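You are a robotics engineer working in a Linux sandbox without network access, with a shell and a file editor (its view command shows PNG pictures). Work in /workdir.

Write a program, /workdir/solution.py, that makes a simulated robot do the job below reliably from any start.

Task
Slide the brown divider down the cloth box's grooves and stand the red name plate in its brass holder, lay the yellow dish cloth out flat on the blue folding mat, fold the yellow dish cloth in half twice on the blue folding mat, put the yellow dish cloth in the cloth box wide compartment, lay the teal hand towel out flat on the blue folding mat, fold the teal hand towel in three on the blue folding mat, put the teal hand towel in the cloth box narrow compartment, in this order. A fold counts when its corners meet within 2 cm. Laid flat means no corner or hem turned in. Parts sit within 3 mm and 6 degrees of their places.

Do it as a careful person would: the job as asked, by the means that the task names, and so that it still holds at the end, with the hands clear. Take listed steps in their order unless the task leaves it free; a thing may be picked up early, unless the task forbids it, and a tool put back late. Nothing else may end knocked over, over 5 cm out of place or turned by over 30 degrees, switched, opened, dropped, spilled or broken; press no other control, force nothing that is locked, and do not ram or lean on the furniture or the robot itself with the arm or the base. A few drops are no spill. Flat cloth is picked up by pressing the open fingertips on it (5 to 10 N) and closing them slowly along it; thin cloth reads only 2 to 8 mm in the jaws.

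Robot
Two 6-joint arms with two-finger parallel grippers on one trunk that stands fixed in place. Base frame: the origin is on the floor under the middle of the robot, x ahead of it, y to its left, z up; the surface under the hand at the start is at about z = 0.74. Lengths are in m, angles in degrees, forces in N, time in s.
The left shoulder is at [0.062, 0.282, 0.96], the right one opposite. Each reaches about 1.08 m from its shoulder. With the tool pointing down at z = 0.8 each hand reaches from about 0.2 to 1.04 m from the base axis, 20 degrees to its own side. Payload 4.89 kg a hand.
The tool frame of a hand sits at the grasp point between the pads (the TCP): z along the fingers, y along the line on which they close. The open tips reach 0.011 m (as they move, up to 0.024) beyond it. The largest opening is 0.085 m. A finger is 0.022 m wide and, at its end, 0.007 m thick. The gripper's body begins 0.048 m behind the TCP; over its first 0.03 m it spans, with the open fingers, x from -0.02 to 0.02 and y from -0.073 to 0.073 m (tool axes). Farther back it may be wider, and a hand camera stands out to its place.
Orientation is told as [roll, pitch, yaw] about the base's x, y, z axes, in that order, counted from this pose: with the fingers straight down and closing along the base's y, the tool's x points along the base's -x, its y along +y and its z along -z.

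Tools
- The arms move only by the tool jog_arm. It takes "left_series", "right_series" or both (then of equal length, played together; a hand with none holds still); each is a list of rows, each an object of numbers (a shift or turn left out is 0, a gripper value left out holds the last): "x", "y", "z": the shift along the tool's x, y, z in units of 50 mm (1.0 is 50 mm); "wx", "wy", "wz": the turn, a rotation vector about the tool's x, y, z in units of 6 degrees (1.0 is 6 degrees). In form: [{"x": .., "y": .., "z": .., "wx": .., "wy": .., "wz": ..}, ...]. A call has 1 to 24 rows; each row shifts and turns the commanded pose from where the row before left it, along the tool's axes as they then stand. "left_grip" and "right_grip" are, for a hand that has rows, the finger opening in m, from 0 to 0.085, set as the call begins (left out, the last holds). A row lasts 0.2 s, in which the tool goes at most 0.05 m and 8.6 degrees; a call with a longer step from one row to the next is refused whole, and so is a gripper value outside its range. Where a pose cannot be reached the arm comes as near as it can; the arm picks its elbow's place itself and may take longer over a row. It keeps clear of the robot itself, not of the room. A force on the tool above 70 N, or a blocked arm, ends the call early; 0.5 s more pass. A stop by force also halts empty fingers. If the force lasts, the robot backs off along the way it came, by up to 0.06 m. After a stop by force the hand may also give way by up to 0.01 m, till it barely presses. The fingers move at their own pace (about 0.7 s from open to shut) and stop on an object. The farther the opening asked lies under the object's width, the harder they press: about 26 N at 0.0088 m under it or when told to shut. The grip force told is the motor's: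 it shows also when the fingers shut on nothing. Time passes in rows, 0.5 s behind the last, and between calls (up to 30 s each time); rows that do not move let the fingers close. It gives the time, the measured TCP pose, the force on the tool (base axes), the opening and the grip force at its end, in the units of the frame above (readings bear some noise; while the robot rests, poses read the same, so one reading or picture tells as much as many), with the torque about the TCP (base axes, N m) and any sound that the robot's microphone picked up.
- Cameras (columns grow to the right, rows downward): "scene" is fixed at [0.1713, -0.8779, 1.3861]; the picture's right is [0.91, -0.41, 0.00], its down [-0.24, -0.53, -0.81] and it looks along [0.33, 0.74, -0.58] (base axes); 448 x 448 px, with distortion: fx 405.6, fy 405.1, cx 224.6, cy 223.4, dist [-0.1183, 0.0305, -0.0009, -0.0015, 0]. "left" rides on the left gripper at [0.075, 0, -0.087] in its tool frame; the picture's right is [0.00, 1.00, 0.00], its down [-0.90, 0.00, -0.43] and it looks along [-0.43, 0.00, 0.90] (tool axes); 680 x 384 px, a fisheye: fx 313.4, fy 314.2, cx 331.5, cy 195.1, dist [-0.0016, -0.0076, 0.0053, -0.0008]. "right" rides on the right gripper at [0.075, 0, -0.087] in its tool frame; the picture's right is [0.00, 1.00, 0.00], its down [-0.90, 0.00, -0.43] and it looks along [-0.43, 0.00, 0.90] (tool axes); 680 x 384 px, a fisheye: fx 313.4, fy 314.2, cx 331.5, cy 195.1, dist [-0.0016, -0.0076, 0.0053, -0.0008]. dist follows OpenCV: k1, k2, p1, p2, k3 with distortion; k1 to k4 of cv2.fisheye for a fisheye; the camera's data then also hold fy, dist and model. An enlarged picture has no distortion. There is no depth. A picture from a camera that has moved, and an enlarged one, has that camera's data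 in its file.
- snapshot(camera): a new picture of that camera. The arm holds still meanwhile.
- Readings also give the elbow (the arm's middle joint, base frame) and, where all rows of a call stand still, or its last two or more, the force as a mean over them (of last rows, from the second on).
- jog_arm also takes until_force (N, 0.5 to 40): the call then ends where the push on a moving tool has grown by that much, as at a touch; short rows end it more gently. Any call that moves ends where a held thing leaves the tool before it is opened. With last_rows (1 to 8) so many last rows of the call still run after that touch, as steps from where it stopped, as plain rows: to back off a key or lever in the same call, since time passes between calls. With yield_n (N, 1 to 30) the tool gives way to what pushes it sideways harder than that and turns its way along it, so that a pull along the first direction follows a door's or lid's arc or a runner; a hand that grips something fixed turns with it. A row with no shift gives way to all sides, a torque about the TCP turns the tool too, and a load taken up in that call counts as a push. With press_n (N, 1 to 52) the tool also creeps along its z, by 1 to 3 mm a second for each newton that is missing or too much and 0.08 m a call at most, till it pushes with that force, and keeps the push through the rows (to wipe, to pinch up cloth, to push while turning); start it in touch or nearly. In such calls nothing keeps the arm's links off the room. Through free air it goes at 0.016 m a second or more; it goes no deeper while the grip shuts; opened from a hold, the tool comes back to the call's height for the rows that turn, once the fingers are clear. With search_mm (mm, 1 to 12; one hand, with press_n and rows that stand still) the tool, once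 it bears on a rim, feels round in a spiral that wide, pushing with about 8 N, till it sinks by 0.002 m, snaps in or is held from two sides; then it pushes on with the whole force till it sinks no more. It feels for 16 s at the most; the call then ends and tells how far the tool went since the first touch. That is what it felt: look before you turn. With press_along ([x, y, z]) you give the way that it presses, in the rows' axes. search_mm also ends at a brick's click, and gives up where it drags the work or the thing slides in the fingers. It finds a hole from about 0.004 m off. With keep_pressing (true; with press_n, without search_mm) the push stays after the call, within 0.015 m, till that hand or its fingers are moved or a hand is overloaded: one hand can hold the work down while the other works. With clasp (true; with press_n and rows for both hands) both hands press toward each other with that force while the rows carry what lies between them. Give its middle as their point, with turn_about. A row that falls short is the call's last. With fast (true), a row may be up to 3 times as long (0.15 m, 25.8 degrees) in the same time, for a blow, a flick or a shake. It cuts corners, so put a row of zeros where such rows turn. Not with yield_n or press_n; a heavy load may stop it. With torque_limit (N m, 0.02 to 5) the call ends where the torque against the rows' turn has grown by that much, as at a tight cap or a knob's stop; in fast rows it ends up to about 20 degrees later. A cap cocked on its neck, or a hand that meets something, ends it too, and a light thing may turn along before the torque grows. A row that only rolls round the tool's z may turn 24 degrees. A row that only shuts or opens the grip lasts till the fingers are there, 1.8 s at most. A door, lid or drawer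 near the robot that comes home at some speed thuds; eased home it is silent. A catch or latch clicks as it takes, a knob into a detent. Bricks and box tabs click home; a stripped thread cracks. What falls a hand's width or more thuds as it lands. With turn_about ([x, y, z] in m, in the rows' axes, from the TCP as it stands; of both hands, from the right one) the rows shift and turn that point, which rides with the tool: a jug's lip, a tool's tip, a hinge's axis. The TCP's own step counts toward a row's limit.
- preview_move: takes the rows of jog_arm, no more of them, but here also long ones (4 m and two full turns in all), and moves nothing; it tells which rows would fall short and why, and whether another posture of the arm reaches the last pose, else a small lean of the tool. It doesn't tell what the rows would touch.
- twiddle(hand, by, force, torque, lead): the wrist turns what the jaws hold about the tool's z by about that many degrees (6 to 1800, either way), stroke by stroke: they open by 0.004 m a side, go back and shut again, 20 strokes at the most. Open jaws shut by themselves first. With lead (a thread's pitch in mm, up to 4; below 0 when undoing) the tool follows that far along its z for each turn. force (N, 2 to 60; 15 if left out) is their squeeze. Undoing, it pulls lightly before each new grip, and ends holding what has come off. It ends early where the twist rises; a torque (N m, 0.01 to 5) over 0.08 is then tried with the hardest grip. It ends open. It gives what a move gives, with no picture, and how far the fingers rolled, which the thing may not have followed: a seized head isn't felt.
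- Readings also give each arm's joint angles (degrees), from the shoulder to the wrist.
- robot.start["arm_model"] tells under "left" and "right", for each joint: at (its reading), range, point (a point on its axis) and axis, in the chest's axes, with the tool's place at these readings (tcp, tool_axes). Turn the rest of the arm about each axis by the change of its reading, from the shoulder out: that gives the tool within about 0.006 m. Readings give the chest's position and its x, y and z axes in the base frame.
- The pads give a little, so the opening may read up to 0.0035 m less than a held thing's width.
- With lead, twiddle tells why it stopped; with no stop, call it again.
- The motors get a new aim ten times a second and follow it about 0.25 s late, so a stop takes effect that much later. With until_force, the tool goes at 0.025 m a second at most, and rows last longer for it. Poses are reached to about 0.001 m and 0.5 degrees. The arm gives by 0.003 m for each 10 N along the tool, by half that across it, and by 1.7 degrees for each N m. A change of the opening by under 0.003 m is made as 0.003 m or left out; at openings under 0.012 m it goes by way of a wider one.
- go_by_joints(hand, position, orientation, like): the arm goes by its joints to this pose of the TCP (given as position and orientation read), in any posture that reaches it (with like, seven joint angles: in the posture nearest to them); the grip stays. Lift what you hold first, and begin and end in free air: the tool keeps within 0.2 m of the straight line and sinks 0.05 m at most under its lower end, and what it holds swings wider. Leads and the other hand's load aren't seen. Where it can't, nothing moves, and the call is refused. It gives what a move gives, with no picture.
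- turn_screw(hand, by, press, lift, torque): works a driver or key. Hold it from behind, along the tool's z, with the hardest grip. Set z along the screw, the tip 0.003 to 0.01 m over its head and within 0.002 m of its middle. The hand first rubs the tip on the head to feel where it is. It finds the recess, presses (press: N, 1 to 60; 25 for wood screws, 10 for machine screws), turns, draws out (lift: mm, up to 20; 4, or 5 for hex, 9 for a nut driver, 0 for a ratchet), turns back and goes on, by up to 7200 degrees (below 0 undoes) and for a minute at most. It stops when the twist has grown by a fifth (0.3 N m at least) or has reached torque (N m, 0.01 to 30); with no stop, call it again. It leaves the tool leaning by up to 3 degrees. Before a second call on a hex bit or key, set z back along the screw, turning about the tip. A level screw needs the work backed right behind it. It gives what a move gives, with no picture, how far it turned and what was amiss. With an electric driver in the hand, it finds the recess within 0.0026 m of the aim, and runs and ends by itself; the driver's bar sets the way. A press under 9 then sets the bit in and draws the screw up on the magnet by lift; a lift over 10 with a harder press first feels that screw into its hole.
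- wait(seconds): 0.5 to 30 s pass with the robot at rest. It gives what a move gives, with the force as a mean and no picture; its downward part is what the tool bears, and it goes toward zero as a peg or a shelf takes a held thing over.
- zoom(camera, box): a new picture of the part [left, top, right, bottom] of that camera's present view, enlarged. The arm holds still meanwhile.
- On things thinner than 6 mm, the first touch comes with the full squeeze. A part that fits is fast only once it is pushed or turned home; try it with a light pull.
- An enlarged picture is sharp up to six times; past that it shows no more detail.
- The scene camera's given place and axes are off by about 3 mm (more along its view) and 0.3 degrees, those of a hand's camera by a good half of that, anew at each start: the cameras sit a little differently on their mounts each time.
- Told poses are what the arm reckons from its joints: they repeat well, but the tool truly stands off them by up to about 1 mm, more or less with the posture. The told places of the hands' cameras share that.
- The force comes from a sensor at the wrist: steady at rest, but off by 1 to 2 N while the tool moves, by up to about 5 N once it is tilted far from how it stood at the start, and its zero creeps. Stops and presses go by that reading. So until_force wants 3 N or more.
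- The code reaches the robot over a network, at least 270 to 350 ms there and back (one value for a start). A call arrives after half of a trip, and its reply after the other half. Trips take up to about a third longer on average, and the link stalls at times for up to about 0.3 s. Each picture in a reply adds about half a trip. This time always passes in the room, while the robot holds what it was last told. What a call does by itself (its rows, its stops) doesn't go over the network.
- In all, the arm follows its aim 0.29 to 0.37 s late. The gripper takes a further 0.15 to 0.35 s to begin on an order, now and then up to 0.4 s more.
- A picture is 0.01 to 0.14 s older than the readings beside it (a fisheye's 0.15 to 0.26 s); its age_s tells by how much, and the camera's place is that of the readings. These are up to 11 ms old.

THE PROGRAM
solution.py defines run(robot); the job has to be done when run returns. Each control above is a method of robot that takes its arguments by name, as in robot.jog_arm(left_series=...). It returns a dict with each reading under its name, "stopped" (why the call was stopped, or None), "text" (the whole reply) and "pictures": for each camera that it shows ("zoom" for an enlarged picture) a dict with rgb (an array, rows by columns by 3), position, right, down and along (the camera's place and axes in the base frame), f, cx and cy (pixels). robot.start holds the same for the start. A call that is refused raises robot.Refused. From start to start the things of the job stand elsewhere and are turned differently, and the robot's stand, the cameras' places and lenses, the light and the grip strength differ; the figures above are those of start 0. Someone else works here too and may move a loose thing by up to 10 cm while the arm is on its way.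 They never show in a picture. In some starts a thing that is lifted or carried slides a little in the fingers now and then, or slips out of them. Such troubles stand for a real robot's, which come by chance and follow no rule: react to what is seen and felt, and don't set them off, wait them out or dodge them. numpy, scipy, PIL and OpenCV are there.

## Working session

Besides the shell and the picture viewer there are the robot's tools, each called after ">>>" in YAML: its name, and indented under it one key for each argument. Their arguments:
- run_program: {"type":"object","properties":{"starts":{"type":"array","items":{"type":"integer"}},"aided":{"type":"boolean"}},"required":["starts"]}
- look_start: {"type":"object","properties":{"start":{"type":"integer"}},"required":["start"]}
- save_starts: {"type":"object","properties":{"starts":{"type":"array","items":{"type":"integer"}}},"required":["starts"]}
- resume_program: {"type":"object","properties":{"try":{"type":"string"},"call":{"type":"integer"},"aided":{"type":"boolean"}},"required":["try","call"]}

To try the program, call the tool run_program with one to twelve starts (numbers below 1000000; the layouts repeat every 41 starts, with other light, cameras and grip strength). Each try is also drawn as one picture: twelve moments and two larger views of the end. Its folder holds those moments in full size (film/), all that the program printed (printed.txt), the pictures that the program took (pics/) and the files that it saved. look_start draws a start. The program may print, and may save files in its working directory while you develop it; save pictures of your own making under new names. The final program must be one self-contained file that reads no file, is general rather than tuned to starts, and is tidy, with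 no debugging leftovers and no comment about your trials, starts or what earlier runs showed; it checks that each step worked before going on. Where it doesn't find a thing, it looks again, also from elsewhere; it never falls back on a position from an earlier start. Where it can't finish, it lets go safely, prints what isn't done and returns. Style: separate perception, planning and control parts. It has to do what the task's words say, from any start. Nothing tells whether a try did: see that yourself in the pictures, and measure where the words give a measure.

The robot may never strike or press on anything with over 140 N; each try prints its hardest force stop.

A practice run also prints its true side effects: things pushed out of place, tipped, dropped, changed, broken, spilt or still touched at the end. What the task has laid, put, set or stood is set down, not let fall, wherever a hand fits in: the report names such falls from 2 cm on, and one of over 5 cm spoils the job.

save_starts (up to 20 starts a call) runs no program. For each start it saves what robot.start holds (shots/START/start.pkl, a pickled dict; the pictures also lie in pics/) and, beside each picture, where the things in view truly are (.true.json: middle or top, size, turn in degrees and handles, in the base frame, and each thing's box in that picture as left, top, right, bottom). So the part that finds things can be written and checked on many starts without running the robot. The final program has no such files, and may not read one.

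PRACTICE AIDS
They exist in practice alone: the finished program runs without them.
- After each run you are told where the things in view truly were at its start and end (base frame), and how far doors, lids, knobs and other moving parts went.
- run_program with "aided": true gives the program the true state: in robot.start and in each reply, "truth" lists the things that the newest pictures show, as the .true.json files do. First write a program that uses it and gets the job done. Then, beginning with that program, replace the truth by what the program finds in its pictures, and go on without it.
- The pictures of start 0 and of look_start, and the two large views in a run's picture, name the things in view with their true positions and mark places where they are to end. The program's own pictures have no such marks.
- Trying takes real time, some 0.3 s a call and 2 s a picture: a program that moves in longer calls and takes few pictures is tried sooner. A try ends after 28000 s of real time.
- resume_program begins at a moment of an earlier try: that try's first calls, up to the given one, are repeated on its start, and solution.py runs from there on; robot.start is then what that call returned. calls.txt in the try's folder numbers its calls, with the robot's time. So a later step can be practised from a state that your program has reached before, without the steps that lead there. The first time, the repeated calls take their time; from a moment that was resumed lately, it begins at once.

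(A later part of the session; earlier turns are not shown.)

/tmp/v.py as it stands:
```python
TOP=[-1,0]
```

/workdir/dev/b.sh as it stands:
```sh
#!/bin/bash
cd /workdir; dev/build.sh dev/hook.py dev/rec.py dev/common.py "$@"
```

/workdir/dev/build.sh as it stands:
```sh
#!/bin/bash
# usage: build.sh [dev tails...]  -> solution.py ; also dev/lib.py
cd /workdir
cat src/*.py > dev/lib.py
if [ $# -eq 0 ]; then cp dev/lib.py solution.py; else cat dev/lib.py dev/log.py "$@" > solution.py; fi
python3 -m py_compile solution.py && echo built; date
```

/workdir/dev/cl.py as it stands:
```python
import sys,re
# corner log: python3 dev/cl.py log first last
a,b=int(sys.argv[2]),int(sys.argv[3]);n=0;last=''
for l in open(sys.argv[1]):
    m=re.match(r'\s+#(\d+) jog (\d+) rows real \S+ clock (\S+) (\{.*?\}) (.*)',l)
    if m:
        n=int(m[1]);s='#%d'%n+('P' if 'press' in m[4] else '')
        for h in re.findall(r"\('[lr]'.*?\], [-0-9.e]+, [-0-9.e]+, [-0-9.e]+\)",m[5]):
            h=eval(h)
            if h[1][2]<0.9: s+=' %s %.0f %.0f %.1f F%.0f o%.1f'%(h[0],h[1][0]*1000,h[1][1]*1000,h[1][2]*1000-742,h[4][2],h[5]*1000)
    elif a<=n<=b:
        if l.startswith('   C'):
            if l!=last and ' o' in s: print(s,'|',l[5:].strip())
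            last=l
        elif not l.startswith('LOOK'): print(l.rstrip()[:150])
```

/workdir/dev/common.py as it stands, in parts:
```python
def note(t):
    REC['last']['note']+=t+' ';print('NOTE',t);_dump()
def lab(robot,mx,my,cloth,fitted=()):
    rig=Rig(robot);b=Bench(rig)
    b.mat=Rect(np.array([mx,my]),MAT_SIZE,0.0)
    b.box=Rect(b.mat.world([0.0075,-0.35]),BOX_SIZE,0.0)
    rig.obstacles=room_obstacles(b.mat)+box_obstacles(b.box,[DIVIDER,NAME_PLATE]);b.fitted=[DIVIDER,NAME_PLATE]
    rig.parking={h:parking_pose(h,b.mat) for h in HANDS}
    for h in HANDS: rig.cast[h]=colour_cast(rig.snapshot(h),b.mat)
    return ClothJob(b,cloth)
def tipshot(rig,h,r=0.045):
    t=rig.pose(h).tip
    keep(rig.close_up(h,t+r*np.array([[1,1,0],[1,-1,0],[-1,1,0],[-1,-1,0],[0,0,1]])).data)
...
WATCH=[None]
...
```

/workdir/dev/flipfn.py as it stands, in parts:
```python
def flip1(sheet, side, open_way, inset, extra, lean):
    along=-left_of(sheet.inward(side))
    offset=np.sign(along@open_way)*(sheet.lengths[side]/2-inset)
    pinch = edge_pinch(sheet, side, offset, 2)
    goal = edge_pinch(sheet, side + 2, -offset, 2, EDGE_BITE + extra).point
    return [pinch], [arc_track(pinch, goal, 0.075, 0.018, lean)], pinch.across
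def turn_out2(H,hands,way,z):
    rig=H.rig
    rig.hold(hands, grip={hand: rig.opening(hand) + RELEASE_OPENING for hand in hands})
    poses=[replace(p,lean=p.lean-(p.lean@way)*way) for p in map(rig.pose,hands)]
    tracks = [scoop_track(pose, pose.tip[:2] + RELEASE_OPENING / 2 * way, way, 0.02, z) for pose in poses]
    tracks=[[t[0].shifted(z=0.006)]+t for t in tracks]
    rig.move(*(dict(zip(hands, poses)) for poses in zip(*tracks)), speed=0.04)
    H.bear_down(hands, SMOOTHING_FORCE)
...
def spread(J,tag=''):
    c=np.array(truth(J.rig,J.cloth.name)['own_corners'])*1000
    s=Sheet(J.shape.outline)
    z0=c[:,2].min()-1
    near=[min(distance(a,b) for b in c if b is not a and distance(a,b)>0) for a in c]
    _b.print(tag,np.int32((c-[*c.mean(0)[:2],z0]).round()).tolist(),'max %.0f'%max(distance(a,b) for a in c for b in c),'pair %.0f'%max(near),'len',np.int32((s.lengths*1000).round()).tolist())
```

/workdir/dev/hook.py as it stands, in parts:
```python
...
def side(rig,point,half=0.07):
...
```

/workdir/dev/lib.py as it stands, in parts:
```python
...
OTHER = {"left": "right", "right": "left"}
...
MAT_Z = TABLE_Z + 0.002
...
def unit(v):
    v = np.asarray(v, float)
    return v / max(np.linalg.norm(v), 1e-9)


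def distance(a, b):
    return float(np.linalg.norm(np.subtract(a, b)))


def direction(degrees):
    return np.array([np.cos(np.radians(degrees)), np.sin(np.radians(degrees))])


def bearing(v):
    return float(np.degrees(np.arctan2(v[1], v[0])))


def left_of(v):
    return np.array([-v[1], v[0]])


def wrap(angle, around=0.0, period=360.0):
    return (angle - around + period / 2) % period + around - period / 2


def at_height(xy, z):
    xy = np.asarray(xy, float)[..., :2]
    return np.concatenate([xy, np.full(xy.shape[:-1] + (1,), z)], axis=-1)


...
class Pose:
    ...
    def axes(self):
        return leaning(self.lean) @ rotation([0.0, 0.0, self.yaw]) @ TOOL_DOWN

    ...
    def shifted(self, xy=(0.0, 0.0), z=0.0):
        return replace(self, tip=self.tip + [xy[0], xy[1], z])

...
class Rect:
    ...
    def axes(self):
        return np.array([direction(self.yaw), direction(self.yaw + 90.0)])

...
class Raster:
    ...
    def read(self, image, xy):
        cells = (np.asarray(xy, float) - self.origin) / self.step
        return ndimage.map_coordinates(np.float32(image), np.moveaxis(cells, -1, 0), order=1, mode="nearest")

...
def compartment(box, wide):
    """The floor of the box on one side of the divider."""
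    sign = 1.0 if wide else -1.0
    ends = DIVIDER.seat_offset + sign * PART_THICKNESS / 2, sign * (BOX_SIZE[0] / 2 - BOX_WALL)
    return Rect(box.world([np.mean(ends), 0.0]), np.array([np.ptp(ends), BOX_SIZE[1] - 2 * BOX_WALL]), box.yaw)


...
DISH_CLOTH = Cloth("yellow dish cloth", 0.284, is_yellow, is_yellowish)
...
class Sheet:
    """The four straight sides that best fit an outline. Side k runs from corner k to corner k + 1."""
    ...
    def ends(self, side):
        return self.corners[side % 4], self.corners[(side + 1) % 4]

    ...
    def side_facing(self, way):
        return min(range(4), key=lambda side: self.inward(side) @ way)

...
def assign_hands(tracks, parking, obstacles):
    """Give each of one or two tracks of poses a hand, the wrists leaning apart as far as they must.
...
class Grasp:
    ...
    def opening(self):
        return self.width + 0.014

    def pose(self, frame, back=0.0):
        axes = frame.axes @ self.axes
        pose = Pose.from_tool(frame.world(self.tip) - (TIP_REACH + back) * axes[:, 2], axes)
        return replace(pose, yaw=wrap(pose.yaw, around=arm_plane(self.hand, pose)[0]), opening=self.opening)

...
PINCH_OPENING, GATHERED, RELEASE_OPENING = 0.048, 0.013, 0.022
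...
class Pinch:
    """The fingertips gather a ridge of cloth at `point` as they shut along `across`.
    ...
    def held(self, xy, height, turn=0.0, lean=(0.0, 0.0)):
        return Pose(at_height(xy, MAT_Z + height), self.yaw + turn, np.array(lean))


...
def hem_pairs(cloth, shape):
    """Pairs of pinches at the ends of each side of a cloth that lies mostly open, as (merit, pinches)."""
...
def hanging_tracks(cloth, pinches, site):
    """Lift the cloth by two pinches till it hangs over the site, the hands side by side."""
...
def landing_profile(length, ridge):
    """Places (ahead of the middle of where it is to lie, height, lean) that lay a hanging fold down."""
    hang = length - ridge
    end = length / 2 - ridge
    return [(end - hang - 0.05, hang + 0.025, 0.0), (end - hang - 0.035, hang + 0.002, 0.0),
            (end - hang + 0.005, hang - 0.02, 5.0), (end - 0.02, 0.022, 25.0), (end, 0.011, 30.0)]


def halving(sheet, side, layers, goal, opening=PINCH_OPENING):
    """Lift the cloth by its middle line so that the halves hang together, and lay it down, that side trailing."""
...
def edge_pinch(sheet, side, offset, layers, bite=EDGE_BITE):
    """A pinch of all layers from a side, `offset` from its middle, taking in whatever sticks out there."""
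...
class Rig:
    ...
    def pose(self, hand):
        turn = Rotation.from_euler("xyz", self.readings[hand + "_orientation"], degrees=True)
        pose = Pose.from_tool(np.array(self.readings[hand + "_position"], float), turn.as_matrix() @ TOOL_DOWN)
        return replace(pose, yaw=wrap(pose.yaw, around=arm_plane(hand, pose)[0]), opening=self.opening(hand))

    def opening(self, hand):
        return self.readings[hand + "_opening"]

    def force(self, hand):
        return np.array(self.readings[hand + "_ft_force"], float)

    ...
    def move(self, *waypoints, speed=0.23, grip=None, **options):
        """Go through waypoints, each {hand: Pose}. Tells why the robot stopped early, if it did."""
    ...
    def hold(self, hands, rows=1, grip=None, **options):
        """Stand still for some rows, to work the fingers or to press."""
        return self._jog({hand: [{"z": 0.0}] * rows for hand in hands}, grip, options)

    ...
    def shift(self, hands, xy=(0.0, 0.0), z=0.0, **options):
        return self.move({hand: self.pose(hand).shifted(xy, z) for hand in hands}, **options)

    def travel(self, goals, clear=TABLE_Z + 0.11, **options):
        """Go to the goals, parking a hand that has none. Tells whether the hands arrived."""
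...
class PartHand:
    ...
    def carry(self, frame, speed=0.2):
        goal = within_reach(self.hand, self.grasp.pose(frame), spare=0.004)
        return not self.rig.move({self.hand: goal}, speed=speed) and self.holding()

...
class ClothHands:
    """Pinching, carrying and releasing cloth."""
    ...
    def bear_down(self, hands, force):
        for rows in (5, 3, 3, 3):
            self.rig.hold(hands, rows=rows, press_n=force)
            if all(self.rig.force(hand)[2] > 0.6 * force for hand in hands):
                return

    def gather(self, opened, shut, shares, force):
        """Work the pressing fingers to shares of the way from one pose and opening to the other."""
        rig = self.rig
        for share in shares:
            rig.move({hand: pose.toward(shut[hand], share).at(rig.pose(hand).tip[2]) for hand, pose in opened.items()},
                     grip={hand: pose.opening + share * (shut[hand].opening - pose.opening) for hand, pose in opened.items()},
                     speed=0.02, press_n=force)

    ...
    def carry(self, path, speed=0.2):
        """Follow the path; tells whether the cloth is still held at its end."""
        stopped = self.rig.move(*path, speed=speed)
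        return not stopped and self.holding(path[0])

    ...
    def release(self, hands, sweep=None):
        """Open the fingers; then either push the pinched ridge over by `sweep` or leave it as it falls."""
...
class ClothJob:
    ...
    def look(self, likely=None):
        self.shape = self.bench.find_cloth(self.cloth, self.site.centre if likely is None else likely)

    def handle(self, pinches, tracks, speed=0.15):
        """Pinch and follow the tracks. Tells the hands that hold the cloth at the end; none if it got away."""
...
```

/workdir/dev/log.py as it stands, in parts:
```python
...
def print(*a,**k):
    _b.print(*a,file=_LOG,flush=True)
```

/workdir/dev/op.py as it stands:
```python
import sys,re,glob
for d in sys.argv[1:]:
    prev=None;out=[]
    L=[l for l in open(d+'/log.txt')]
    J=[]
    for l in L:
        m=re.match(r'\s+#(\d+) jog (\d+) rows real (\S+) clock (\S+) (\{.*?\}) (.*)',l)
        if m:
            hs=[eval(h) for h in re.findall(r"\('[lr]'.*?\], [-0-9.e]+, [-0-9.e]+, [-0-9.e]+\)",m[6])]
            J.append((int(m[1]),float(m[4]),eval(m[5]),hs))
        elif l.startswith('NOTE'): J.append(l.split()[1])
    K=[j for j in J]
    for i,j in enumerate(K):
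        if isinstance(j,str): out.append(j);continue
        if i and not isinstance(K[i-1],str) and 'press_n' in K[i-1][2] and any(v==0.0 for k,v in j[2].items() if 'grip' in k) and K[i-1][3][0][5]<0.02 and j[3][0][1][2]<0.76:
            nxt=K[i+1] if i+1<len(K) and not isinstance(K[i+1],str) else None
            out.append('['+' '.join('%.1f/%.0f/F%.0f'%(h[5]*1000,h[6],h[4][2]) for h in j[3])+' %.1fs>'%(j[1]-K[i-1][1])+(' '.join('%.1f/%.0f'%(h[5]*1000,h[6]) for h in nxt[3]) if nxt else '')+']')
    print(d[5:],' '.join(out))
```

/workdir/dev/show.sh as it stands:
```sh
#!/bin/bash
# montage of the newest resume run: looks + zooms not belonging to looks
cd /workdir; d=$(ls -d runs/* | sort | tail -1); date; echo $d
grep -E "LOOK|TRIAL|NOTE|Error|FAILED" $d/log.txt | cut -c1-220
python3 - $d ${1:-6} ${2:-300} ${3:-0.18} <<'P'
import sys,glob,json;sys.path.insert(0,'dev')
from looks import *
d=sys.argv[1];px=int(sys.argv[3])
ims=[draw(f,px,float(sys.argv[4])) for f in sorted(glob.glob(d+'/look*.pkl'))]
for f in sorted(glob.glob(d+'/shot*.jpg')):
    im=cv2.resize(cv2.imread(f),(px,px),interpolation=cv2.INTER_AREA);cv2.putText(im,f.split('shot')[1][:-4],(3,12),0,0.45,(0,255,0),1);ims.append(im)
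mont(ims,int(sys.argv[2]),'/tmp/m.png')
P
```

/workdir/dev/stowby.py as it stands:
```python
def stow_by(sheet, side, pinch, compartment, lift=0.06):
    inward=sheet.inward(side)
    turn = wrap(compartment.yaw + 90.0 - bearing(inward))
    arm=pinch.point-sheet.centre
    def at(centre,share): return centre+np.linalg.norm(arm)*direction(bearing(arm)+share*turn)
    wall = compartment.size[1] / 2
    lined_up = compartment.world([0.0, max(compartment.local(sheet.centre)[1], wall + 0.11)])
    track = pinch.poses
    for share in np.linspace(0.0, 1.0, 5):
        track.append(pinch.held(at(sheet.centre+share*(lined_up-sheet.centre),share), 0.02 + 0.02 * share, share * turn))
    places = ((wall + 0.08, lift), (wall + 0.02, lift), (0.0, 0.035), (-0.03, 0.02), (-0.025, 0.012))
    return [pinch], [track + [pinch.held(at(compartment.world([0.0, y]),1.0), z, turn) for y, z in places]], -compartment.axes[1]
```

View /tmp/m.png

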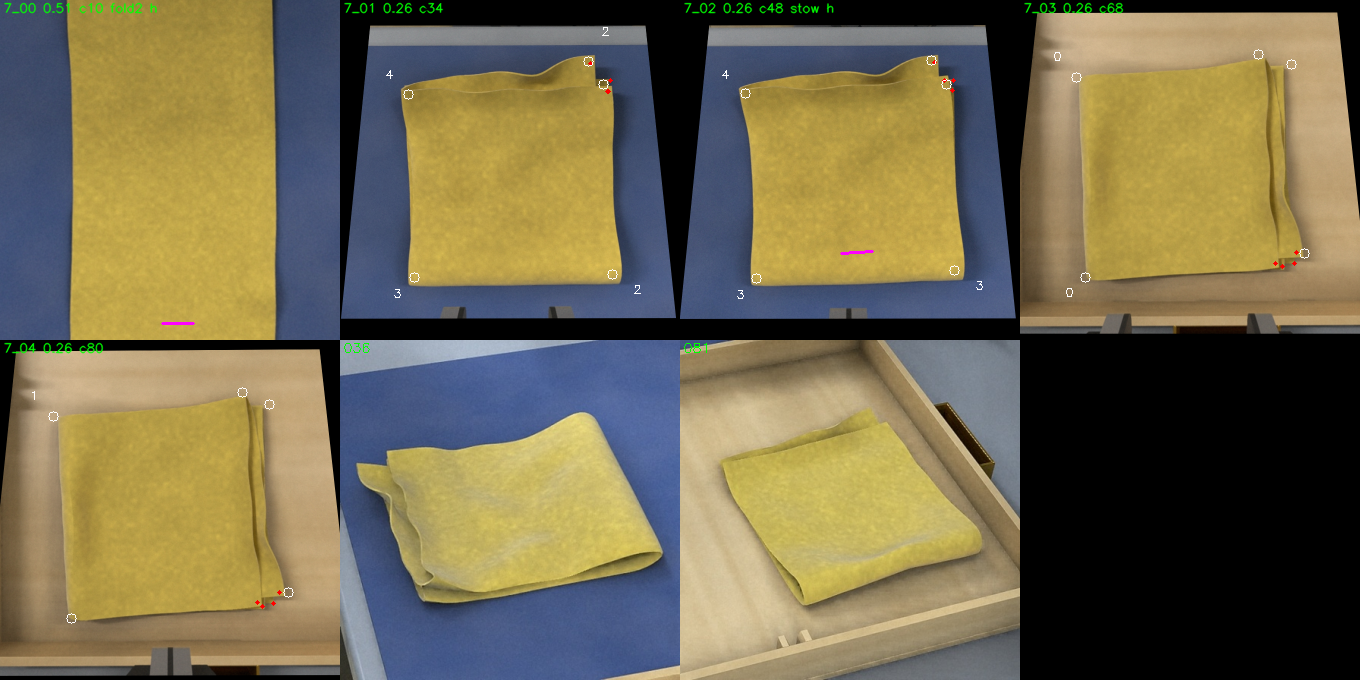

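```bash
cd /workdir && cat >> dev/flipfn.py <<'EOF'
def flipn(sheet, side, open_way, insets, extra, lean):
    r=[flip1(sheet,side,open_way,i,extra,lean) for i in insets]
    return [x[0][0] for x in r],[x[1][0] for x in r],r[0][2]
_bd=ClothHands.bear_down
def _bd2(self,hands,force):
    t0={h:np.array(self.rig.readings[h+'_ft_torque']) for h in hands}
    _bd(self,hands,force)
    for h in hands:
        p=self.rig.pose(h);print('TORQUE',h,force,self.rig.force(h),'about x',round(float(np.array(self.rig.readings[h+'_ft_torque'])@p.axes[:,0]),3),'before',round(float(t0[h]@p.axes[:,0]),3),'open',p.opening)
ClothHands.bear_down=_bd2
EOF
cat > dev/t28.py <<'EOF'
PINCH_FORCE=9.0
@guarded
def run(robot):
    J=lab(robot,0.52,-0.08,DISH_CLOTH);H=J.hands;rig=J.rig;H.second_try=False;WATCH[0]='yellow'
    J.look()
    pinches=max([p for m,p in hem_pairs(J.cloth,J.shape)],key=lambda p:-(p[0].point+p[1].point)[0])
    J.spread(pinches,hanging_tracks(J.cloth,pinches,J.site))
    J.look();spread(J,'flat');side(rig,at_height(J.shape.centre,0.75),0.2)
    sheet=Sheet(J.shape.outline);note('fold1')
    p,t,w1=halving(sheet,sheet.side_facing([0,1]),1,J.site);hs=J.handle(p,t);hs and H.release(hs,0.03*w1)
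    J.look();spread(J,'half');side(rig,at_height(J.shape.centre,0.75),0.16)
    sheet=Sheet(J.shape.outline);note('fold2')
    p,t,w=flipn(sheet,sheet.side_facing([-1,0]),-w1,[0.034,0.126],0.002,30.0)
    hs=J.handle(p,t,0.1);_b.print('open',[rig.opening(h) for h in hs])
    turn_out2(H,hs,w,MAT_Z+0.007)
    J.look();spread(J,'quarter');side(rig,at_height(J.shape.centre,0.75),0.1)
    sheet=Sheet(J.shape.outline);note('stow')
    s=sheet.side_facing(-w);comp=compartment(J.bench.box,True)
    p,t,w=stow_by(sheet,s,edge_pinch(sheet,s,0.0,4,0.022),comp)
    hs=J.handle(p,t,0.1);_b.print('open',[rig.opening(h) for h in hs]);hs and rig.hold(hs,grip=0.035)
    J.look(comp.centre);spread(J,'after');side(rig,at_height(J.shape.centre,0.75),0.12)
EOF
dev/b.sh dev/stowby.py dev/flipfn.py dev/t28.py
```

```text
built
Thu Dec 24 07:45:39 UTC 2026
```

>>> resume_program:
  try: "runs/031_start7"
  call: 83
  aided: true

```text
start 7: the program ran to its end; ended at 339 s after 101 calls; force stops 1, the hardest at 70 N; side effects: none; picture: runs/051_start7/film.png
truly, at the start (base frame, m): brown divider middle [0.764, -0.137, 0.768], turned -82.0 degrees; red name plate middle [0.823, -0.129, 0.781], turned -82.0 degrees; yellow dish cloth middle [0.465, 0.197, 0.76], its own corners [[0.442, 0.217, 0.741], [0.45, 0.134, 0.741], [0.519, 0.186, 0.741], [0.449, 0.303, 0.741]], 25% lying open; blue folding mat top [0.52, -0.08, 0.742], turned -90.0 degrees; cloth box wide compartment top [0.587, -0.43, 0.746], turned -90.0 degrees; teal hand towel middle [0.685, 0.207, 0.754], its own corners [[0.764, 0.254, 0.779], [0.758, 0.172, 0.741], [0.714, 0.081, 0.743], [0.553, 0.208, 0.741]], 45% lying open; cloth box narrow compartment top [0.433, -0.43, 0.746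], turned -90.0 degrees; cloth box middle [0.535, -0.43, 0.758], turned -90.0 degrees; slotted rest middle [0.794, -0.133, 0.749], turned -82.0 degrees
truly, at the end (base frame, m): brown divider middle [0.764, -0.137, 0.768], turned -82.0 degrees; red name plate middle [0.823, -0.129, 0.781], turned -82.0 degrees; yellow dish cloth middle [0.587, -0.441, 0.752], its own corners [[0.524, -0.381, 0.747], [0.525, -0.401, 0.78], [0.524, -0.355, 0.75], [0.536, -0.378, 0.754]], 27% lying open; blue folding mat top [0.52, -0.08, 0.742], turned -90.0 degrees; cloth box wide compartment top [0.587, -0.43, 0.746], turned -90.0 degrees; teal hand towel middle [0.685, 0.207, 0.754], its own corners [[0.764, 0.254, 0.779], [0.758, 0.172, 0.741], [0.714, 0.081, 0.743], [0.553, 0.209, 0.743]], 45% lying open; cloth box narrow compartment top [0.433, -0.43, 0.746], turned -90.0 degrees; cloth box middle [0.535, -0.43, 0.758], turned -90.0 degrees; slotted rest middle [0.794, -0.133, 0.749], turned -82.0 degrees
flat [[125, -156, 1], [-160, -120, 2], [-117, 165, 1], [152, 112, 1]] max 402 pair 287 len [287, 282, 283, 286]
half [[146, -1, 1], [-142, 3, 1], [-140, 4, 3], [136, -6, 13]] max 288 pair 17 len [287, 142, 288, 143]
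open [0.0032, 0.0035]
quarter [[-6, 2, 1], [-8, 7, 26], [20, 6, 6], [-4, -14, 3]] max 34 pair 27 len [126, 152, 162, 142]
open [0.0024]
after [[-3, -2, 1], [-2, -22, 34], [-3, 24, 4], [9, 1, 8]] max 55 pair 36 len [154, 158, 156, 180]
```

```bash
cd /workdir && dev/show.sh 5 300 0.17 >/dev/null; python3 dev/op.py runs/051*; grep TORQUE runs/051*/log.txt | grep -v " 3.0 "
```

```text
051_start7 [2.4/42/F5 1.6/41/F7 1.9s>2.4/42 1.6/42] fold1 [2.4/4/F2 2.4/10/F1 2.0s>1.9/42 2.4/11] fold2 [3.2/42/F3 6.7/25/F5 2.2s>3.2/42 3.5/42] stow [2.9/8/F4 5.9s>2.4/6]
TORQUE left 5.0 [-0.4  0.1  3.8] about x -0.022 before 0.01 open 0.0429
TORQUE right 5.0 [-0.9 -1.1  4.9] about x 0.074 before -0.045 open 0.0435
TORQUE left 9.0 [-1.6  1.2 10.5] about x -0.044 before 0.023 open 0.0488
TORQUE right 9.0 [-0.7 -2.4 11.3] about x 0.049 before -0.051 open 0.0488
TORQUE left 5.0 [0.2 0.4 5.1] about x 0.189 before 0.03 open 0.0499
TORQUE right 5.0 [ 1.1 -3.1  3.6] about x -0.298 before -0.125 open 0.0504
TORQUE right 5.0 [ 0.4 -0.4  6.5] about x 0.21 before 0.149 open 0.0296
```

View /tmp/m.png

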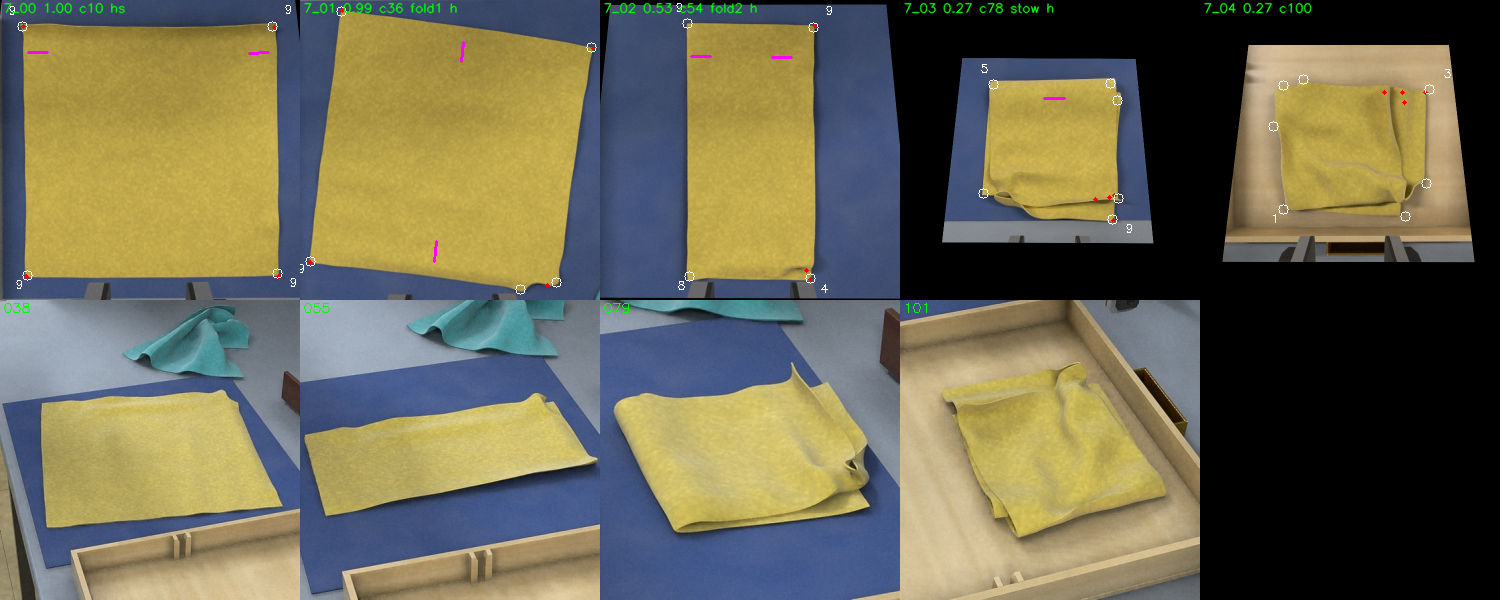

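```bash
cd /workdir && cat > dev/drape2.py <<'EOF'
def halving2(sheet, side, open_way, goal, nose_inset=0.004, open_inset=0.008, opening=PINCH_OPENING):
    near, far = np.array(sheet.ends(side)), np.array(sheet.ends(side + 2))[::-1]
    start, end = (near + far)/2
    along = unit(end - start)
    insets=(nose_inset,open_inset) if along@open_way>0 else (open_inset,nose_inset)
    pinches=[Pinch(point, left_of(along), opening, 2) for point in (start + insets[0] * along, end - insets[1] * along)]
    length = (sheet.lengths[side - 1] + sheet.lengths[(side + 1) % 4]) / 4
    middle = (pinches[0].point + pinches[1].point) / 2
    turn = wrap(goal.yaw - bearing(pinches[0].across), period=90.0)
    way = direction(bearing(pinches[0].across) + turn)
    tracks = []
    for pinch, sign in zip(pinches, (1, -1)):
        base = goal.centre + sign * distance(pinch.point, middle) * left_of(way)
        tracks.append(pinch.poses + [pinch.held(pinch.point, length + 0.015)]
                      + [pinch.held(base + x * way, z, turn, lean * way) for x, z, lean in landing_profile(length, opening / 2)])
    return pinches, tracks, way
def fold2_drape(J,side_way,open_way,push=0.014,lean=7.0,shots=True,**k):
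    H=J.hands;rig=J.rig
    sheet=Sheet(J.shape.outline)
    p,t,w=halving2(sheet,sheet.side_facing(side_way),open_way,J.site,**k)
    path=assign_hands(t,rig.parking,rig.obstacles)
    oh=max(path[0],key=lambda h:path[0][h].tip[:2]@open_way)
    ow=unit((path[0][oh].tip-path[0][OTHER[oh]].tip)[:2])
    first=dict(path[0]);first[oh]=first[oh].shifted(push*ow)
    rig.travel({h:q.shifted(z=0.005) for h,q in first.items()},grip=PINCH_OPENING)
    H.bear_down(first,5.0)
    rig.move({h:q.at(rig.pose(h).tip[2]) for h,q in path[0].items()},speed=0.02,press_n=5.0)
    if shots: side(rig,rig.pose(oh).tip,0.07)
    for q in path[:2]: q[oh]=replace(q[oh],lean=q[oh].lean+lean*ow)
    rig.move({h:q.at(rig.pose(h).tip[2]) for h,q in path[0].items()},speed=0.02,press_n=PINCH_FORCE)
    H.bear_down(first,PINCH_FORCE)
    H.gather(path[0],path[1],(1.0,),PINCH_FORCE)
    rig.hold(first,grip=0.0);_b.print('open',[rig.opening(h) for h in first])
    if shots: side(rig,rig.pose(oh).tip,0.07)
    H.carry(path[2:3],0.15)
    if shots: side(rig,(rig.pose('left').tip+rig.pose('right').tip)/2-[0,0,0.06],0.12)
    H.carry(path[3:],0.15);_b.print('open',[rig.opening(h) for h in first])
    H.release(list(first),0.03*w)
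    return w
EOF
cat > dev/t29.py <<'EOF'
@guarded
def run(robot):
    J=lab(robot,0.52,-0.08,DISH_CLOTH);H=J.hands;rig=J.rig;H.second_try=False;WATCH[0]='yellow'
    J.look();w1=np.array([0,1.0]);note('fold2')
    w=fold2_drape(J,[1,0],w1)
    J.look();spread(J,'quarter');side(rig,at_height(J.shape.centre,0.75),0.1)
EOF
dev/b.sh dev/stowby.py dev/flipfn.py dev/drape2.py dev/t29.py
```

```text
built
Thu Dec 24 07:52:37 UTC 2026
```

>>> resume_program:
  try: "runs/031_start7"
  call: 97
  aided: true

```text
start 7: the program ran to its end; ended at 240 s after 37 calls; force stops 0; side effects: none; picture: runs/052_start7/film.png
truly, at the start (base frame, m): brown divider middle [0.764, -0.137, 0.768], turned -82.0 degrees; red name plate middle [0.823, -0.129, 0.781], turned -82.0 degrees; yellow dish cloth middle [0.465, 0.197, 0.76], its own corners [[0.442, 0.217, 0.741], [0.45, 0.134, 0.741], [0.519, 0.186, 0.741], [0.449, 0.303, 0.741]], 25% lying open; blue folding mat top [0.52, -0.08, 0.742], turned -90.0 degrees; cloth box wide compartment top [0.587, -0.43, 0.746], turned -90.0 degrees; teal hand towel middle [0.685, 0.207, 0.754], its own corners [[0.764, 0.254, 0.779], [0.758, 0.172, 0.741], [0.714, 0.081, 0.743], [0.553, 0.208, 0.741]], 45% lying open; cloth box narrow compartment top [0.433, -0.43, 0.746], turned -90.0 degrees; cloth box middle [0.535, -0.43, 0.758], turned -90.0 degrees; slotted rest middle [0.794, -0.133, 0.749], turned -82.0 degrees
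truly, at the end (base frame, m): brown divider middle [0.764, -0.137, 0.768], turned -82.0 degrees; red name plate middle [0.823, -0.129, 0.781], turned -82.0 degrees; yellow dish cloth middle [0.529, -0.092, 0.748], its own corners [[0.582, -0.016, 0.744], [0.603, -0.021, 0.744], [0.589, -0.02, 0.747], [0.579, -0.025, 0.743]], 27% lying open; blue folding mat top [0.52, -0.08, 0.742], turned -90.0 degrees; cloth box wide compartment top [0.587, -0.43, 0.746], turned -90.0 degrees; teal hand towel middle [0.685, 0.207, 0.754], its own corners [[0.764, 0.254, 0.779], [0.758, 0.172, 0.741], [0.714, 0.081, 0.743], [0.553, 0.209, 0.743]], 45% lying open; cloth box narrow compartment top [0.433, -0.43, 0.746], turned -90.0 degrees; slotted rest middle [0.794, -0.133, 0.749], turned -82.0 degrees; cloth box middle [0.535, -0.43, 0.758], turned -90.0 degrees
open [0.0048, 0.0024]
open [0.0019, 0.0024]
quarter [[-6, 4, 2], [15, 0, 2], [1, 0, 5], [-9, -4, 1]] max 24 pair 14 len [139, 145, 151, 136]
```

```bash
cd /workdir && dev/show.sh 3 340 0.17 >/dev/null; python3 dev/cl.py runs/052_start7/log.txt 10 30 | grep -v TORQUE
```

```text
#11 l 516 -13 9.1 F1 o48.3 r 517 -155 7.4 F1 o48.3 | 370,-18,1 657,-17,1 658,-16,3 378,-19,16
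#16P l 517 -23 -0.6 F6 o48.8 r 518 -155 -1.3 F6 o48.3 | 370,-18,1 657,-17,1 656,-16,2 381,-19,15
#21P l 516 -25 2.7 F13 o13.1 r 517 -156 1.7 F15 o14.1 | 380,-17,1 645,-18,1 641,-17,2 394,-24,14
#22 l 519 -26 3.8 F12 o2.4 r 517 -156 2.1 F3 o4.8 | 391,-15,1 645,-18,1 635,-14,3 404,-22,14
#24 l 515 -24 148.8 F0 o2.4 r 519 -155 150.2 F1 o1.9 | 501,-14,28 533,-16,19 529,-14,35 480,-21,38
#26 l 474 -33 12.0 F2 o2.4 r 473 -163 10.9 F1 o1.9 | 582,-16,2 603,-21,2 588,-19,5 579,-25,1
#27 l 474 -32 11.9 F2 o24.3 r 474 -164 10.8 F2 o24.0 | 582,-16,2 604,-21,2 589,-20,5 579,-25,1
#28 l 444 -32 17.0 F1 o24.3 r 443 -164 17.1 F1 o24.0 | 582,-16,2 603,-21,2 589,-20,5 579,-25,1
```

View /tmp/m.png

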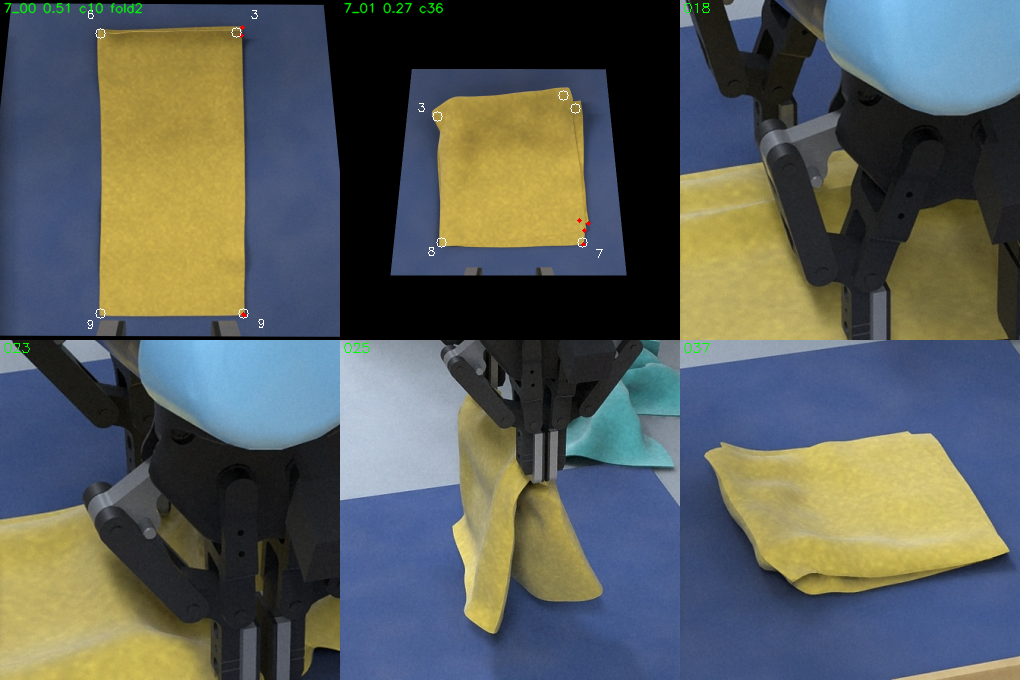

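```bash
cd /workdir && python3 - <<'EOF'
s=open('dev/drape2.py').read()
s=s.replace("grip=PINCH_OPENING)","grip=p[0].opening)")
s=s.replace("    rig.hold(first,grip=0.0);","    ease(H,first);rig.hold(first,grip=0.0);")
s='''def ease(H,hands):
    rig=H.rig
    rig.move({h:rig.pose(h).shifted(z=0.0003*max(rig.force(h)[2],0)+0.0003) for h in hands})
'''+s
s=s.replace("    if shots: side(rig,rig.pose(oh).tip,0.07)\n","    if shots: tipshot(rig,oh,0.04)\n")
open('dev/drape2.py','w').write(s)
EOF
cat > dev/t29.py <<'EOF'
@guarded
def run(robot):
    J=lab(robot,0.52,-0.08,DISH_CLOTH);H=J.hands;rig=J.rig;H.second_try=False;WATCH[0]='yellow'
    J.look();w1=np.array([0,1.0]);note('fold2')
    w=fold2_drape(J,[1,0],w1,opening=0.04)
    J.look();spread(J,'quarter');side(rig,at_height(J.shape.centre,0.75),0.1)
    sheet=Sheet(J.shape.outline);note('stow')
    s=sheet.side_facing(w);comp=compartment(J.bench.box,True)
    p,t,w=stow_by(sheet,s,edge_pinch(sheet,s,0.0,4,0.022),comp)
    hs=J.handle(p,t,0.1);_b.print('open',[rig.opening(h) for h in hs]);hs and rig.hold(hs,grip=0.035)
    J.look(comp.centre);spread(J,'after');side(rig,at_height(J.shape.centre,0.75),0.12)
EOF
dev/b.sh dev/stowby.py dev/flipfn.py dev/drape2.py dev/t29.py
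```

```text
built
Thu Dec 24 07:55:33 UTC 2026
```

>>> resume_program:
  try: "runs/031_start7"
  call: 97
  aided: true

```text
start 7: the program ran to its end; ended at 287 s after 58 calls; force stops 0; side effects: none; picture: runs/053_start7/film.png
truly, at the start (base frame, m): brown divider middle [0.764, -0.137, 0.768], turned -82.0 degrees; red name plate middle [0.823, -0.129, 0.781], turned -82.0 degrees; yellow dish cloth middle [0.465, 0.197, 0.76], its own corners [[0.442, 0.217, 0.741], [0.45, 0.134, 0.741], [0.519, 0.186, 0.741], [0.449, 0.303, 0.741]], 25% lying open; blue folding mat top [0.52, -0.08, 0.742], turned -90.0 degrees; cloth box wide compartment top [0.587, -0.43, 0.746], turned -90.0 degrees; teal hand towel middle [0.685, 0.207, 0.754], its own corners [[0.764, 0.254, 0.779], [0.758, 0.172, 0.741], [0.714, 0.081, 0.743], [0.553, 0.208, 0.741]], 45% lying open; cloth box narrow compartment top [0.433, -0.43, 0.746], turned -90.0 degrees; cloth box middle [0.535, -0.43, 0.758], turned -90.0 degrees; slotted rest middle [0.794, -0.133, 0.749], turned -82.0 degrees
truly, at the end (base frame, m): brown divider middle [0.764, -0.137, 0.768], turned -82.0 degrees; red name plate middle [0.823, -0.129, 0.781], turned -82.0 degrees; yellow dish cloth middle [0.592, -0.415, 0.754], its own corners [[0.541, -0.307, 0.758], [0.583, -0.319, 0.754], [0.513, -0.396, 0.751], [0.499, -0.378, 0.751]], 31% lying open; blue folding mat top [0.52, -0.08, 0.742], turned -90.0 degrees; cloth box wide compartment top [0.587, -0.43, 0.746], turned -90.0 degrees; teal hand towel middle [0.685, 0.207, 0.754], its own corners [[0.764, 0.254, 0.779], [0.758, 0.172, 0.741], [0.714, 0.081, 0.743], [0.553, 0.209, 0.743]], 45% lying open; cloth box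 narrow compartment top [0.433, -0.43, 0.746], turned -90.0 degrees; cloth box middle [0.535, -0.43, 0.758], turned -90.0 degrees; slotted rest middle [0.794, -0.133, 0.749], turned -82.0 degrees
open [0.0024, 0.0016]
open [0.0019, 0.0016]
quarter [[-28, -2, 5], [2, -38, 1], [16, 11, 15], [10, 28, 1]] max 66 pair 48 len [133, 166, 127, 121]
open [0.0024]
after [[7, 43, 8], [49, 31, 4], [-21, -46, 1], [-35, -28, 1]] max 104 pair 44 len [136, 183, 179, 237]
```

```bash
cd /workdir && dev/show.sh 4 320 0.15 >/dev/null; python3 dev/cl.py runs/053_start7/log.txt 10 60 | grep -v TORQUE
```

```text
#11 l 516 -11 6.8 F2 o40.3 r 519 -156 7.5 F1 o40.3 | 370,-18,1 657,-17,1 658,-16,3 378,-19,16
#15P l 517 -23 0.8 F5 o40.8 r 519 -156 0.0 F6 o40.3 | 370,-18,1 657,-17,1 656,-16,2 381,-19,15
#17P l 516 -25 0.7 F8 o40.8 r 519 -155 0.0 F6 o40.3 | 370,-18,1 657,-17,1 655,-16,2 382,-19,15
#19P l 516 -25 2.8 F10 o13.1 r 518 -153 1.6 F12 o12.5 | 379,-15,1 650,-18,1 647,-18,3 392,-18,14
#20 l 516 -25 3.0 F4 o12.5 r 518 -153 1.8 F5 o12.0 | 379,-14,1 650,-18,1 647,-18,3 393,-18,14
#21 l 516 -25 2.8 F4 o1.6 r 518 -153 2.3 F5 o2.4 | 384,-11,1 648,-18,1 645,-18,3 397,-15,14
#23 l 516 -23 155.1 F1 o1.6 r 518 -155 155.1 F1 o1.9 | 469,-39,1 560,-68,1 508,-48,28 486,-11,34
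#26 l 470 -33 10.9 F2 o1.6 r 470 -164 10.6 F1 o1.9 | 557,-55,5 589,-91,1 599,-42,15 597,-26,1
#27 l 470 -33 11.0 F2 o23.7 r 470 -164 10.4 F1 o24.0 | 558,-54,5 589,-91,1 602,-42,15 597,-25,1
#28 l 440 -33 16.7 F2 o23.7 r 440 -164 16.0 F1 o24.0 | 558,-55,5 589,-91,1 602,-42,15 597,-25,1
NOTE stow
#38 r 480 -101 10.8 F0 o30.1 | 558,-54,5 589,-91,1 603,-42,15 597,-25,1
#39P r 480 -101 5.6 F0 o30.1 | 558,-55,4 589,-91,1 602,-42,15 597,-25,1
#40P r 480 -101 1.7 F2 o30.1 | 558,-55,4 589,-91,1 602,-42,16 597,-25,1
#41P r 481 -101 1.0 F6 o30.1 | 558,-54,4 589,-91,1 603,-42,15 597,-25,1
#42P r 481 -101 1.2 F5 o26.4 | 558,-55,4 589,-91,1 601,-41,16 597,-25,1
#43P r 486 -100 1.8 F8 o21.6 | 558,-54,4 589,-91,1 601,-41,16 597,-25,1
#44P r 487 -100 1.9 F2 o16.3 | 558,-55,4 589,-91,1 601,-41,16 597,-25,1
#45P r 491 -100 1.6 F4 o12.8 | 559,-54,4 589,-91,1 602,-41,17 597,-25,1
#46 r 490 -100 1.2 F4 o2.4 | 558,-54,4 589,-91,1 602,-41,16 598,-25,1
#47 r 584 -352 53.2 F0 o2.4 | 538,-165,11 577,-170,3 517,-254,11 500,-238,4
#48 r 582 -502 12.9 F2 o2.4 | 541,-307,16 583,-319,12 514,-396,9 499,-378,9
ACT handle 1 ['right']
#49 r 582 -502 12.9 F0 o35.5 | 541,-307,16 583,-319,12 513,-396,9 499,-378,9
```

View /tmp/m.png

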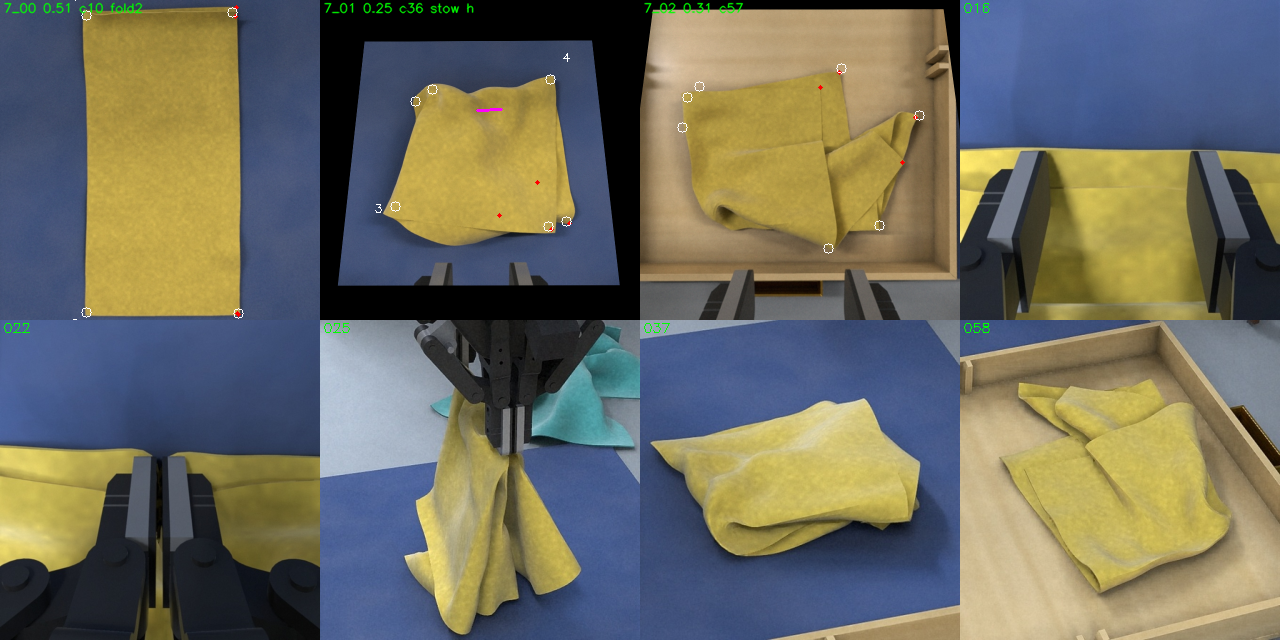

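```bash
cd /workdir && python3 - <<'EOF'
s=open('dev/drape2.py').read()
s=s[:s.index('def fold2_drape')]+'''
def fold2_drape(J,side_way,open_way,push=0.018,shots=True,**k):
    H=J.hands;rig=J.rig
    sheet=Sheet(J.shape.outline)
    p,t,w=halving2(sheet,sheet.side_facing(side_way),open_way,J.site,open_inset=0.002,**k)
    path=assign_hands(t,rig.parking,rig.obstacles)
    oh=max(path[0],key=lambda h:path[0][h].tip[:2]@open_way)
    ow=unit((path[0][oh].tip-path[0][OTHER[oh]].tip)[:2])
    first=dict(path[0]);first[oh]=first[oh].shifted(0.006*ow)
    rig.travel({h:q.shifted(z=0.005) for h,q in first.items()},grip=p[0].opening)
    H.bear_down(first,5.0)
    rig.shift([oh],-push*ow,speed=0.02,press_n=5.0)
    rig.move({oh:rig.pose(oh).shifted(z=0.008)},{oh:path[0][oh].at(rig.pose(oh).tip[2]+0.005)},speed=0.04)
    H.bear_down(first,PINCH_FORCE)
    if shots: tipshot(rig,oh,0.05)
    H.gather(path[0],path[1],SHARES,PINCH_FORCE)
    rig.hold(first,grip=0.0);_b.print('open',[rig.opening(h) for h in first])
    if shots: tipshot(rig,oh,0.05)
    H.carry(path[2:3],0.15)
    if shots: side(rig,(rig.pose('left').tip+rig.pose('right').tip)/2-[0,0,0.06],0.12)
    H.carry(path[3:],0.15);_b.print('open',[rig.opening(h) for h in first])
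    H.release(list(first),(p[0].opening/2+0.006)*w)
    return w
SHARES=(1.0,)
'''
open('dev/drape2.py','w').write(s)
s=open('dev/t29.py').read().replace('opening=0.04','opening=OPENING');open('dev/t29.py','w').write(s)
EOF
echo "OPENING=0.076" > /tmp/v.py;dev/b.sh dev/stowby.py dev/flipfn.py dev/drape2.py /tmp/v.py dev/t29.py
```

```text
built
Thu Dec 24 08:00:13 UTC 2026
```

>>> resume_program:
  try: "runs/031_start7"
  call: 97
  aided: true

```text
start 7: the program ran to its end; ended at 299 s after 61 calls; force stops 0; side effects: none; picture: runs/054_start7/film.png
truly, at the start (base frame, m): brown divider middle [0.764, -0.137, 0.768], turned -82.0 degrees; red name plate middle [0.823, -0.129, 0.781], turned -82.0 degrees; yellow dish cloth middle [0.465, 0.197, 0.76], its own corners [[0.442, 0.217, 0.741], [0.45, 0.134, 0.741], [0.519, 0.186, 0.741], [0.449, 0.303, 0.741]], 25% lying open; blue folding mat top [0.52, -0.08, 0.742], turned -90.0 degrees; cloth box wide compartment top [0.587, -0.43, 0.746], turned -90.0 degrees; teal hand towel middle [0.685, 0.207, 0.754], its own corners [[0.764, 0.254, 0.779], [0.758, 0.172, 0.741], [0.714, 0.081, 0.743], [0.553, 0.208, 0.741]], 45% lying open; cloth box narrow compartment top [0.433, -0.43, 0.746], turned -90.0 degrees; cloth box middle [0.535, -0.43, 0.758], turned -90.0 degrees; slotted rest middle [0.794, -0.133, 0.749], turned -82.0 degrees
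truly, at the end (base frame, m): brown divider middle [0.764, -0.137, 0.768], turned -82.0 degrees; red name plate middle [0.823, -0.129, 0.781], turned -82.0 degrees; yellow dish cloth middle [0.599, -0.428, 0.757], its own corners [[0.585, -0.31, 0.759], [0.562, -0.33, 0.747], [0.512, -0.397, 0.756], [0.571, -0.393, 0.747]], 29% lying open; blue folding mat top [0.52, -0.08, 0.742], turned -90.0 degrees; cloth box wide compartment top [0.587, -0.43, 0.746], turned -90.0 degrees; teal hand towel middle [0.685, 0.207, 0.754], its own corners [[0.764, 0.254, 0.779], [0.758, 0.172, 0.741], [0.714, 0.081, 0.743], [0.553, 0.209, 0.743]], 45% lying open; cloth box narrow compartment top [0.433, -0.43, 0.746], turned -90.0 degrees; cloth box middle [0.535, -0.43, 0.758], turned -90.0 degrees; slotted rest middle [0.794, -0.133, 0.749], turned -82.0 degrees
open [0.0072, 0.0072]
open [0.0032, 0.0029]
quarter [[18, 0, 11], [0, 16, 1], [0, 6, 4], [-18, -22, 1]] max 44 pair 33 len [142, 155, 142, 129]
open [0.0019]
after [[28, 48, 13], [4, 28, 1], [-46, -40, 10], [14, -36, 1]] max 114 pair 60 len [181, 143, 135, 264]
```

```bash
cd /workdir && dev/show.sh 4 320 0.15 >/dev/null; python3 dev/cl.py runs/054_start7/log.txt 10 30 | grep -v TORQUE
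```

```text
#11 l 517 -13 7.3 F1 o76.8 r 519 -155 7.8 F1 o76.0 | 370,-18,1 657,-17,1 658,-16,3 378,-19,16
#16P l 517 -30 -7.6 F5 o76.8 | 370,-18,1 657,-17,1 652,-16,2 385,-20,16
#17 l 516 -19 -4.3 F1 o76.5 | 370,-18,1 657,-17,1 653,-16,2 383,-19,16
#18P l 516 -19 -8.0 F6 o77.1 r 519 -155 -7.9 F2 o76.0 | 370,-18,1 657,-17,1 653,-16,2 383,-20,16
#19P l 516 -19 -8.1 F7 o76.8 r 519 -155 -8.3 F6 o76.0 | 370,-18,1 656,-17,1 653,-15,2 384,-19,16
#21P l 517 -20 1.9 F29 o15.2 r 518 -154 1.0 F28 o28.0 | 381,-22,1 626,-12,1 626,-12,3 411,-18,12
#22 l 515 -20 1.9 F30 o7.2 r 519 -153 2.0 F29 o7.2 | 384,-30,1 618,-11,1 620,-13,2 412,-24,12
#24 l 517 -19 143.6 F-0 o2.9 r 519 -155 142.9 F-0 o2.9 | 502,-29,18 514,-17,42 541,-28,47 453,-62,43
#25 l 516 -18 155.8 F0 o2.9 r 518 -154 156.0 F-0 o2.9 | 515,-30,29 524,-17,54 549,-28,61 464,-59,51
#28 l 487 -30 11.1 F1 o2.9 r 487 -166 12.2 F4 o3.2 | 608,-43,11 589,-26,1 590,-37,4 571,-64,1
#29 l 487 -30 10.8 F2 o24.8 r 487 -166 10.9 F1 o25.3 | 608,-43,11 589,-26,1 591,-36,4 571,-64,1
#30 l 444 -30 17.0 F1 o24.8 r 443 -167 17.1 F1 o25.3 | 608,-43,11 589,-26,1 590,-37,4 571,-64,1
```

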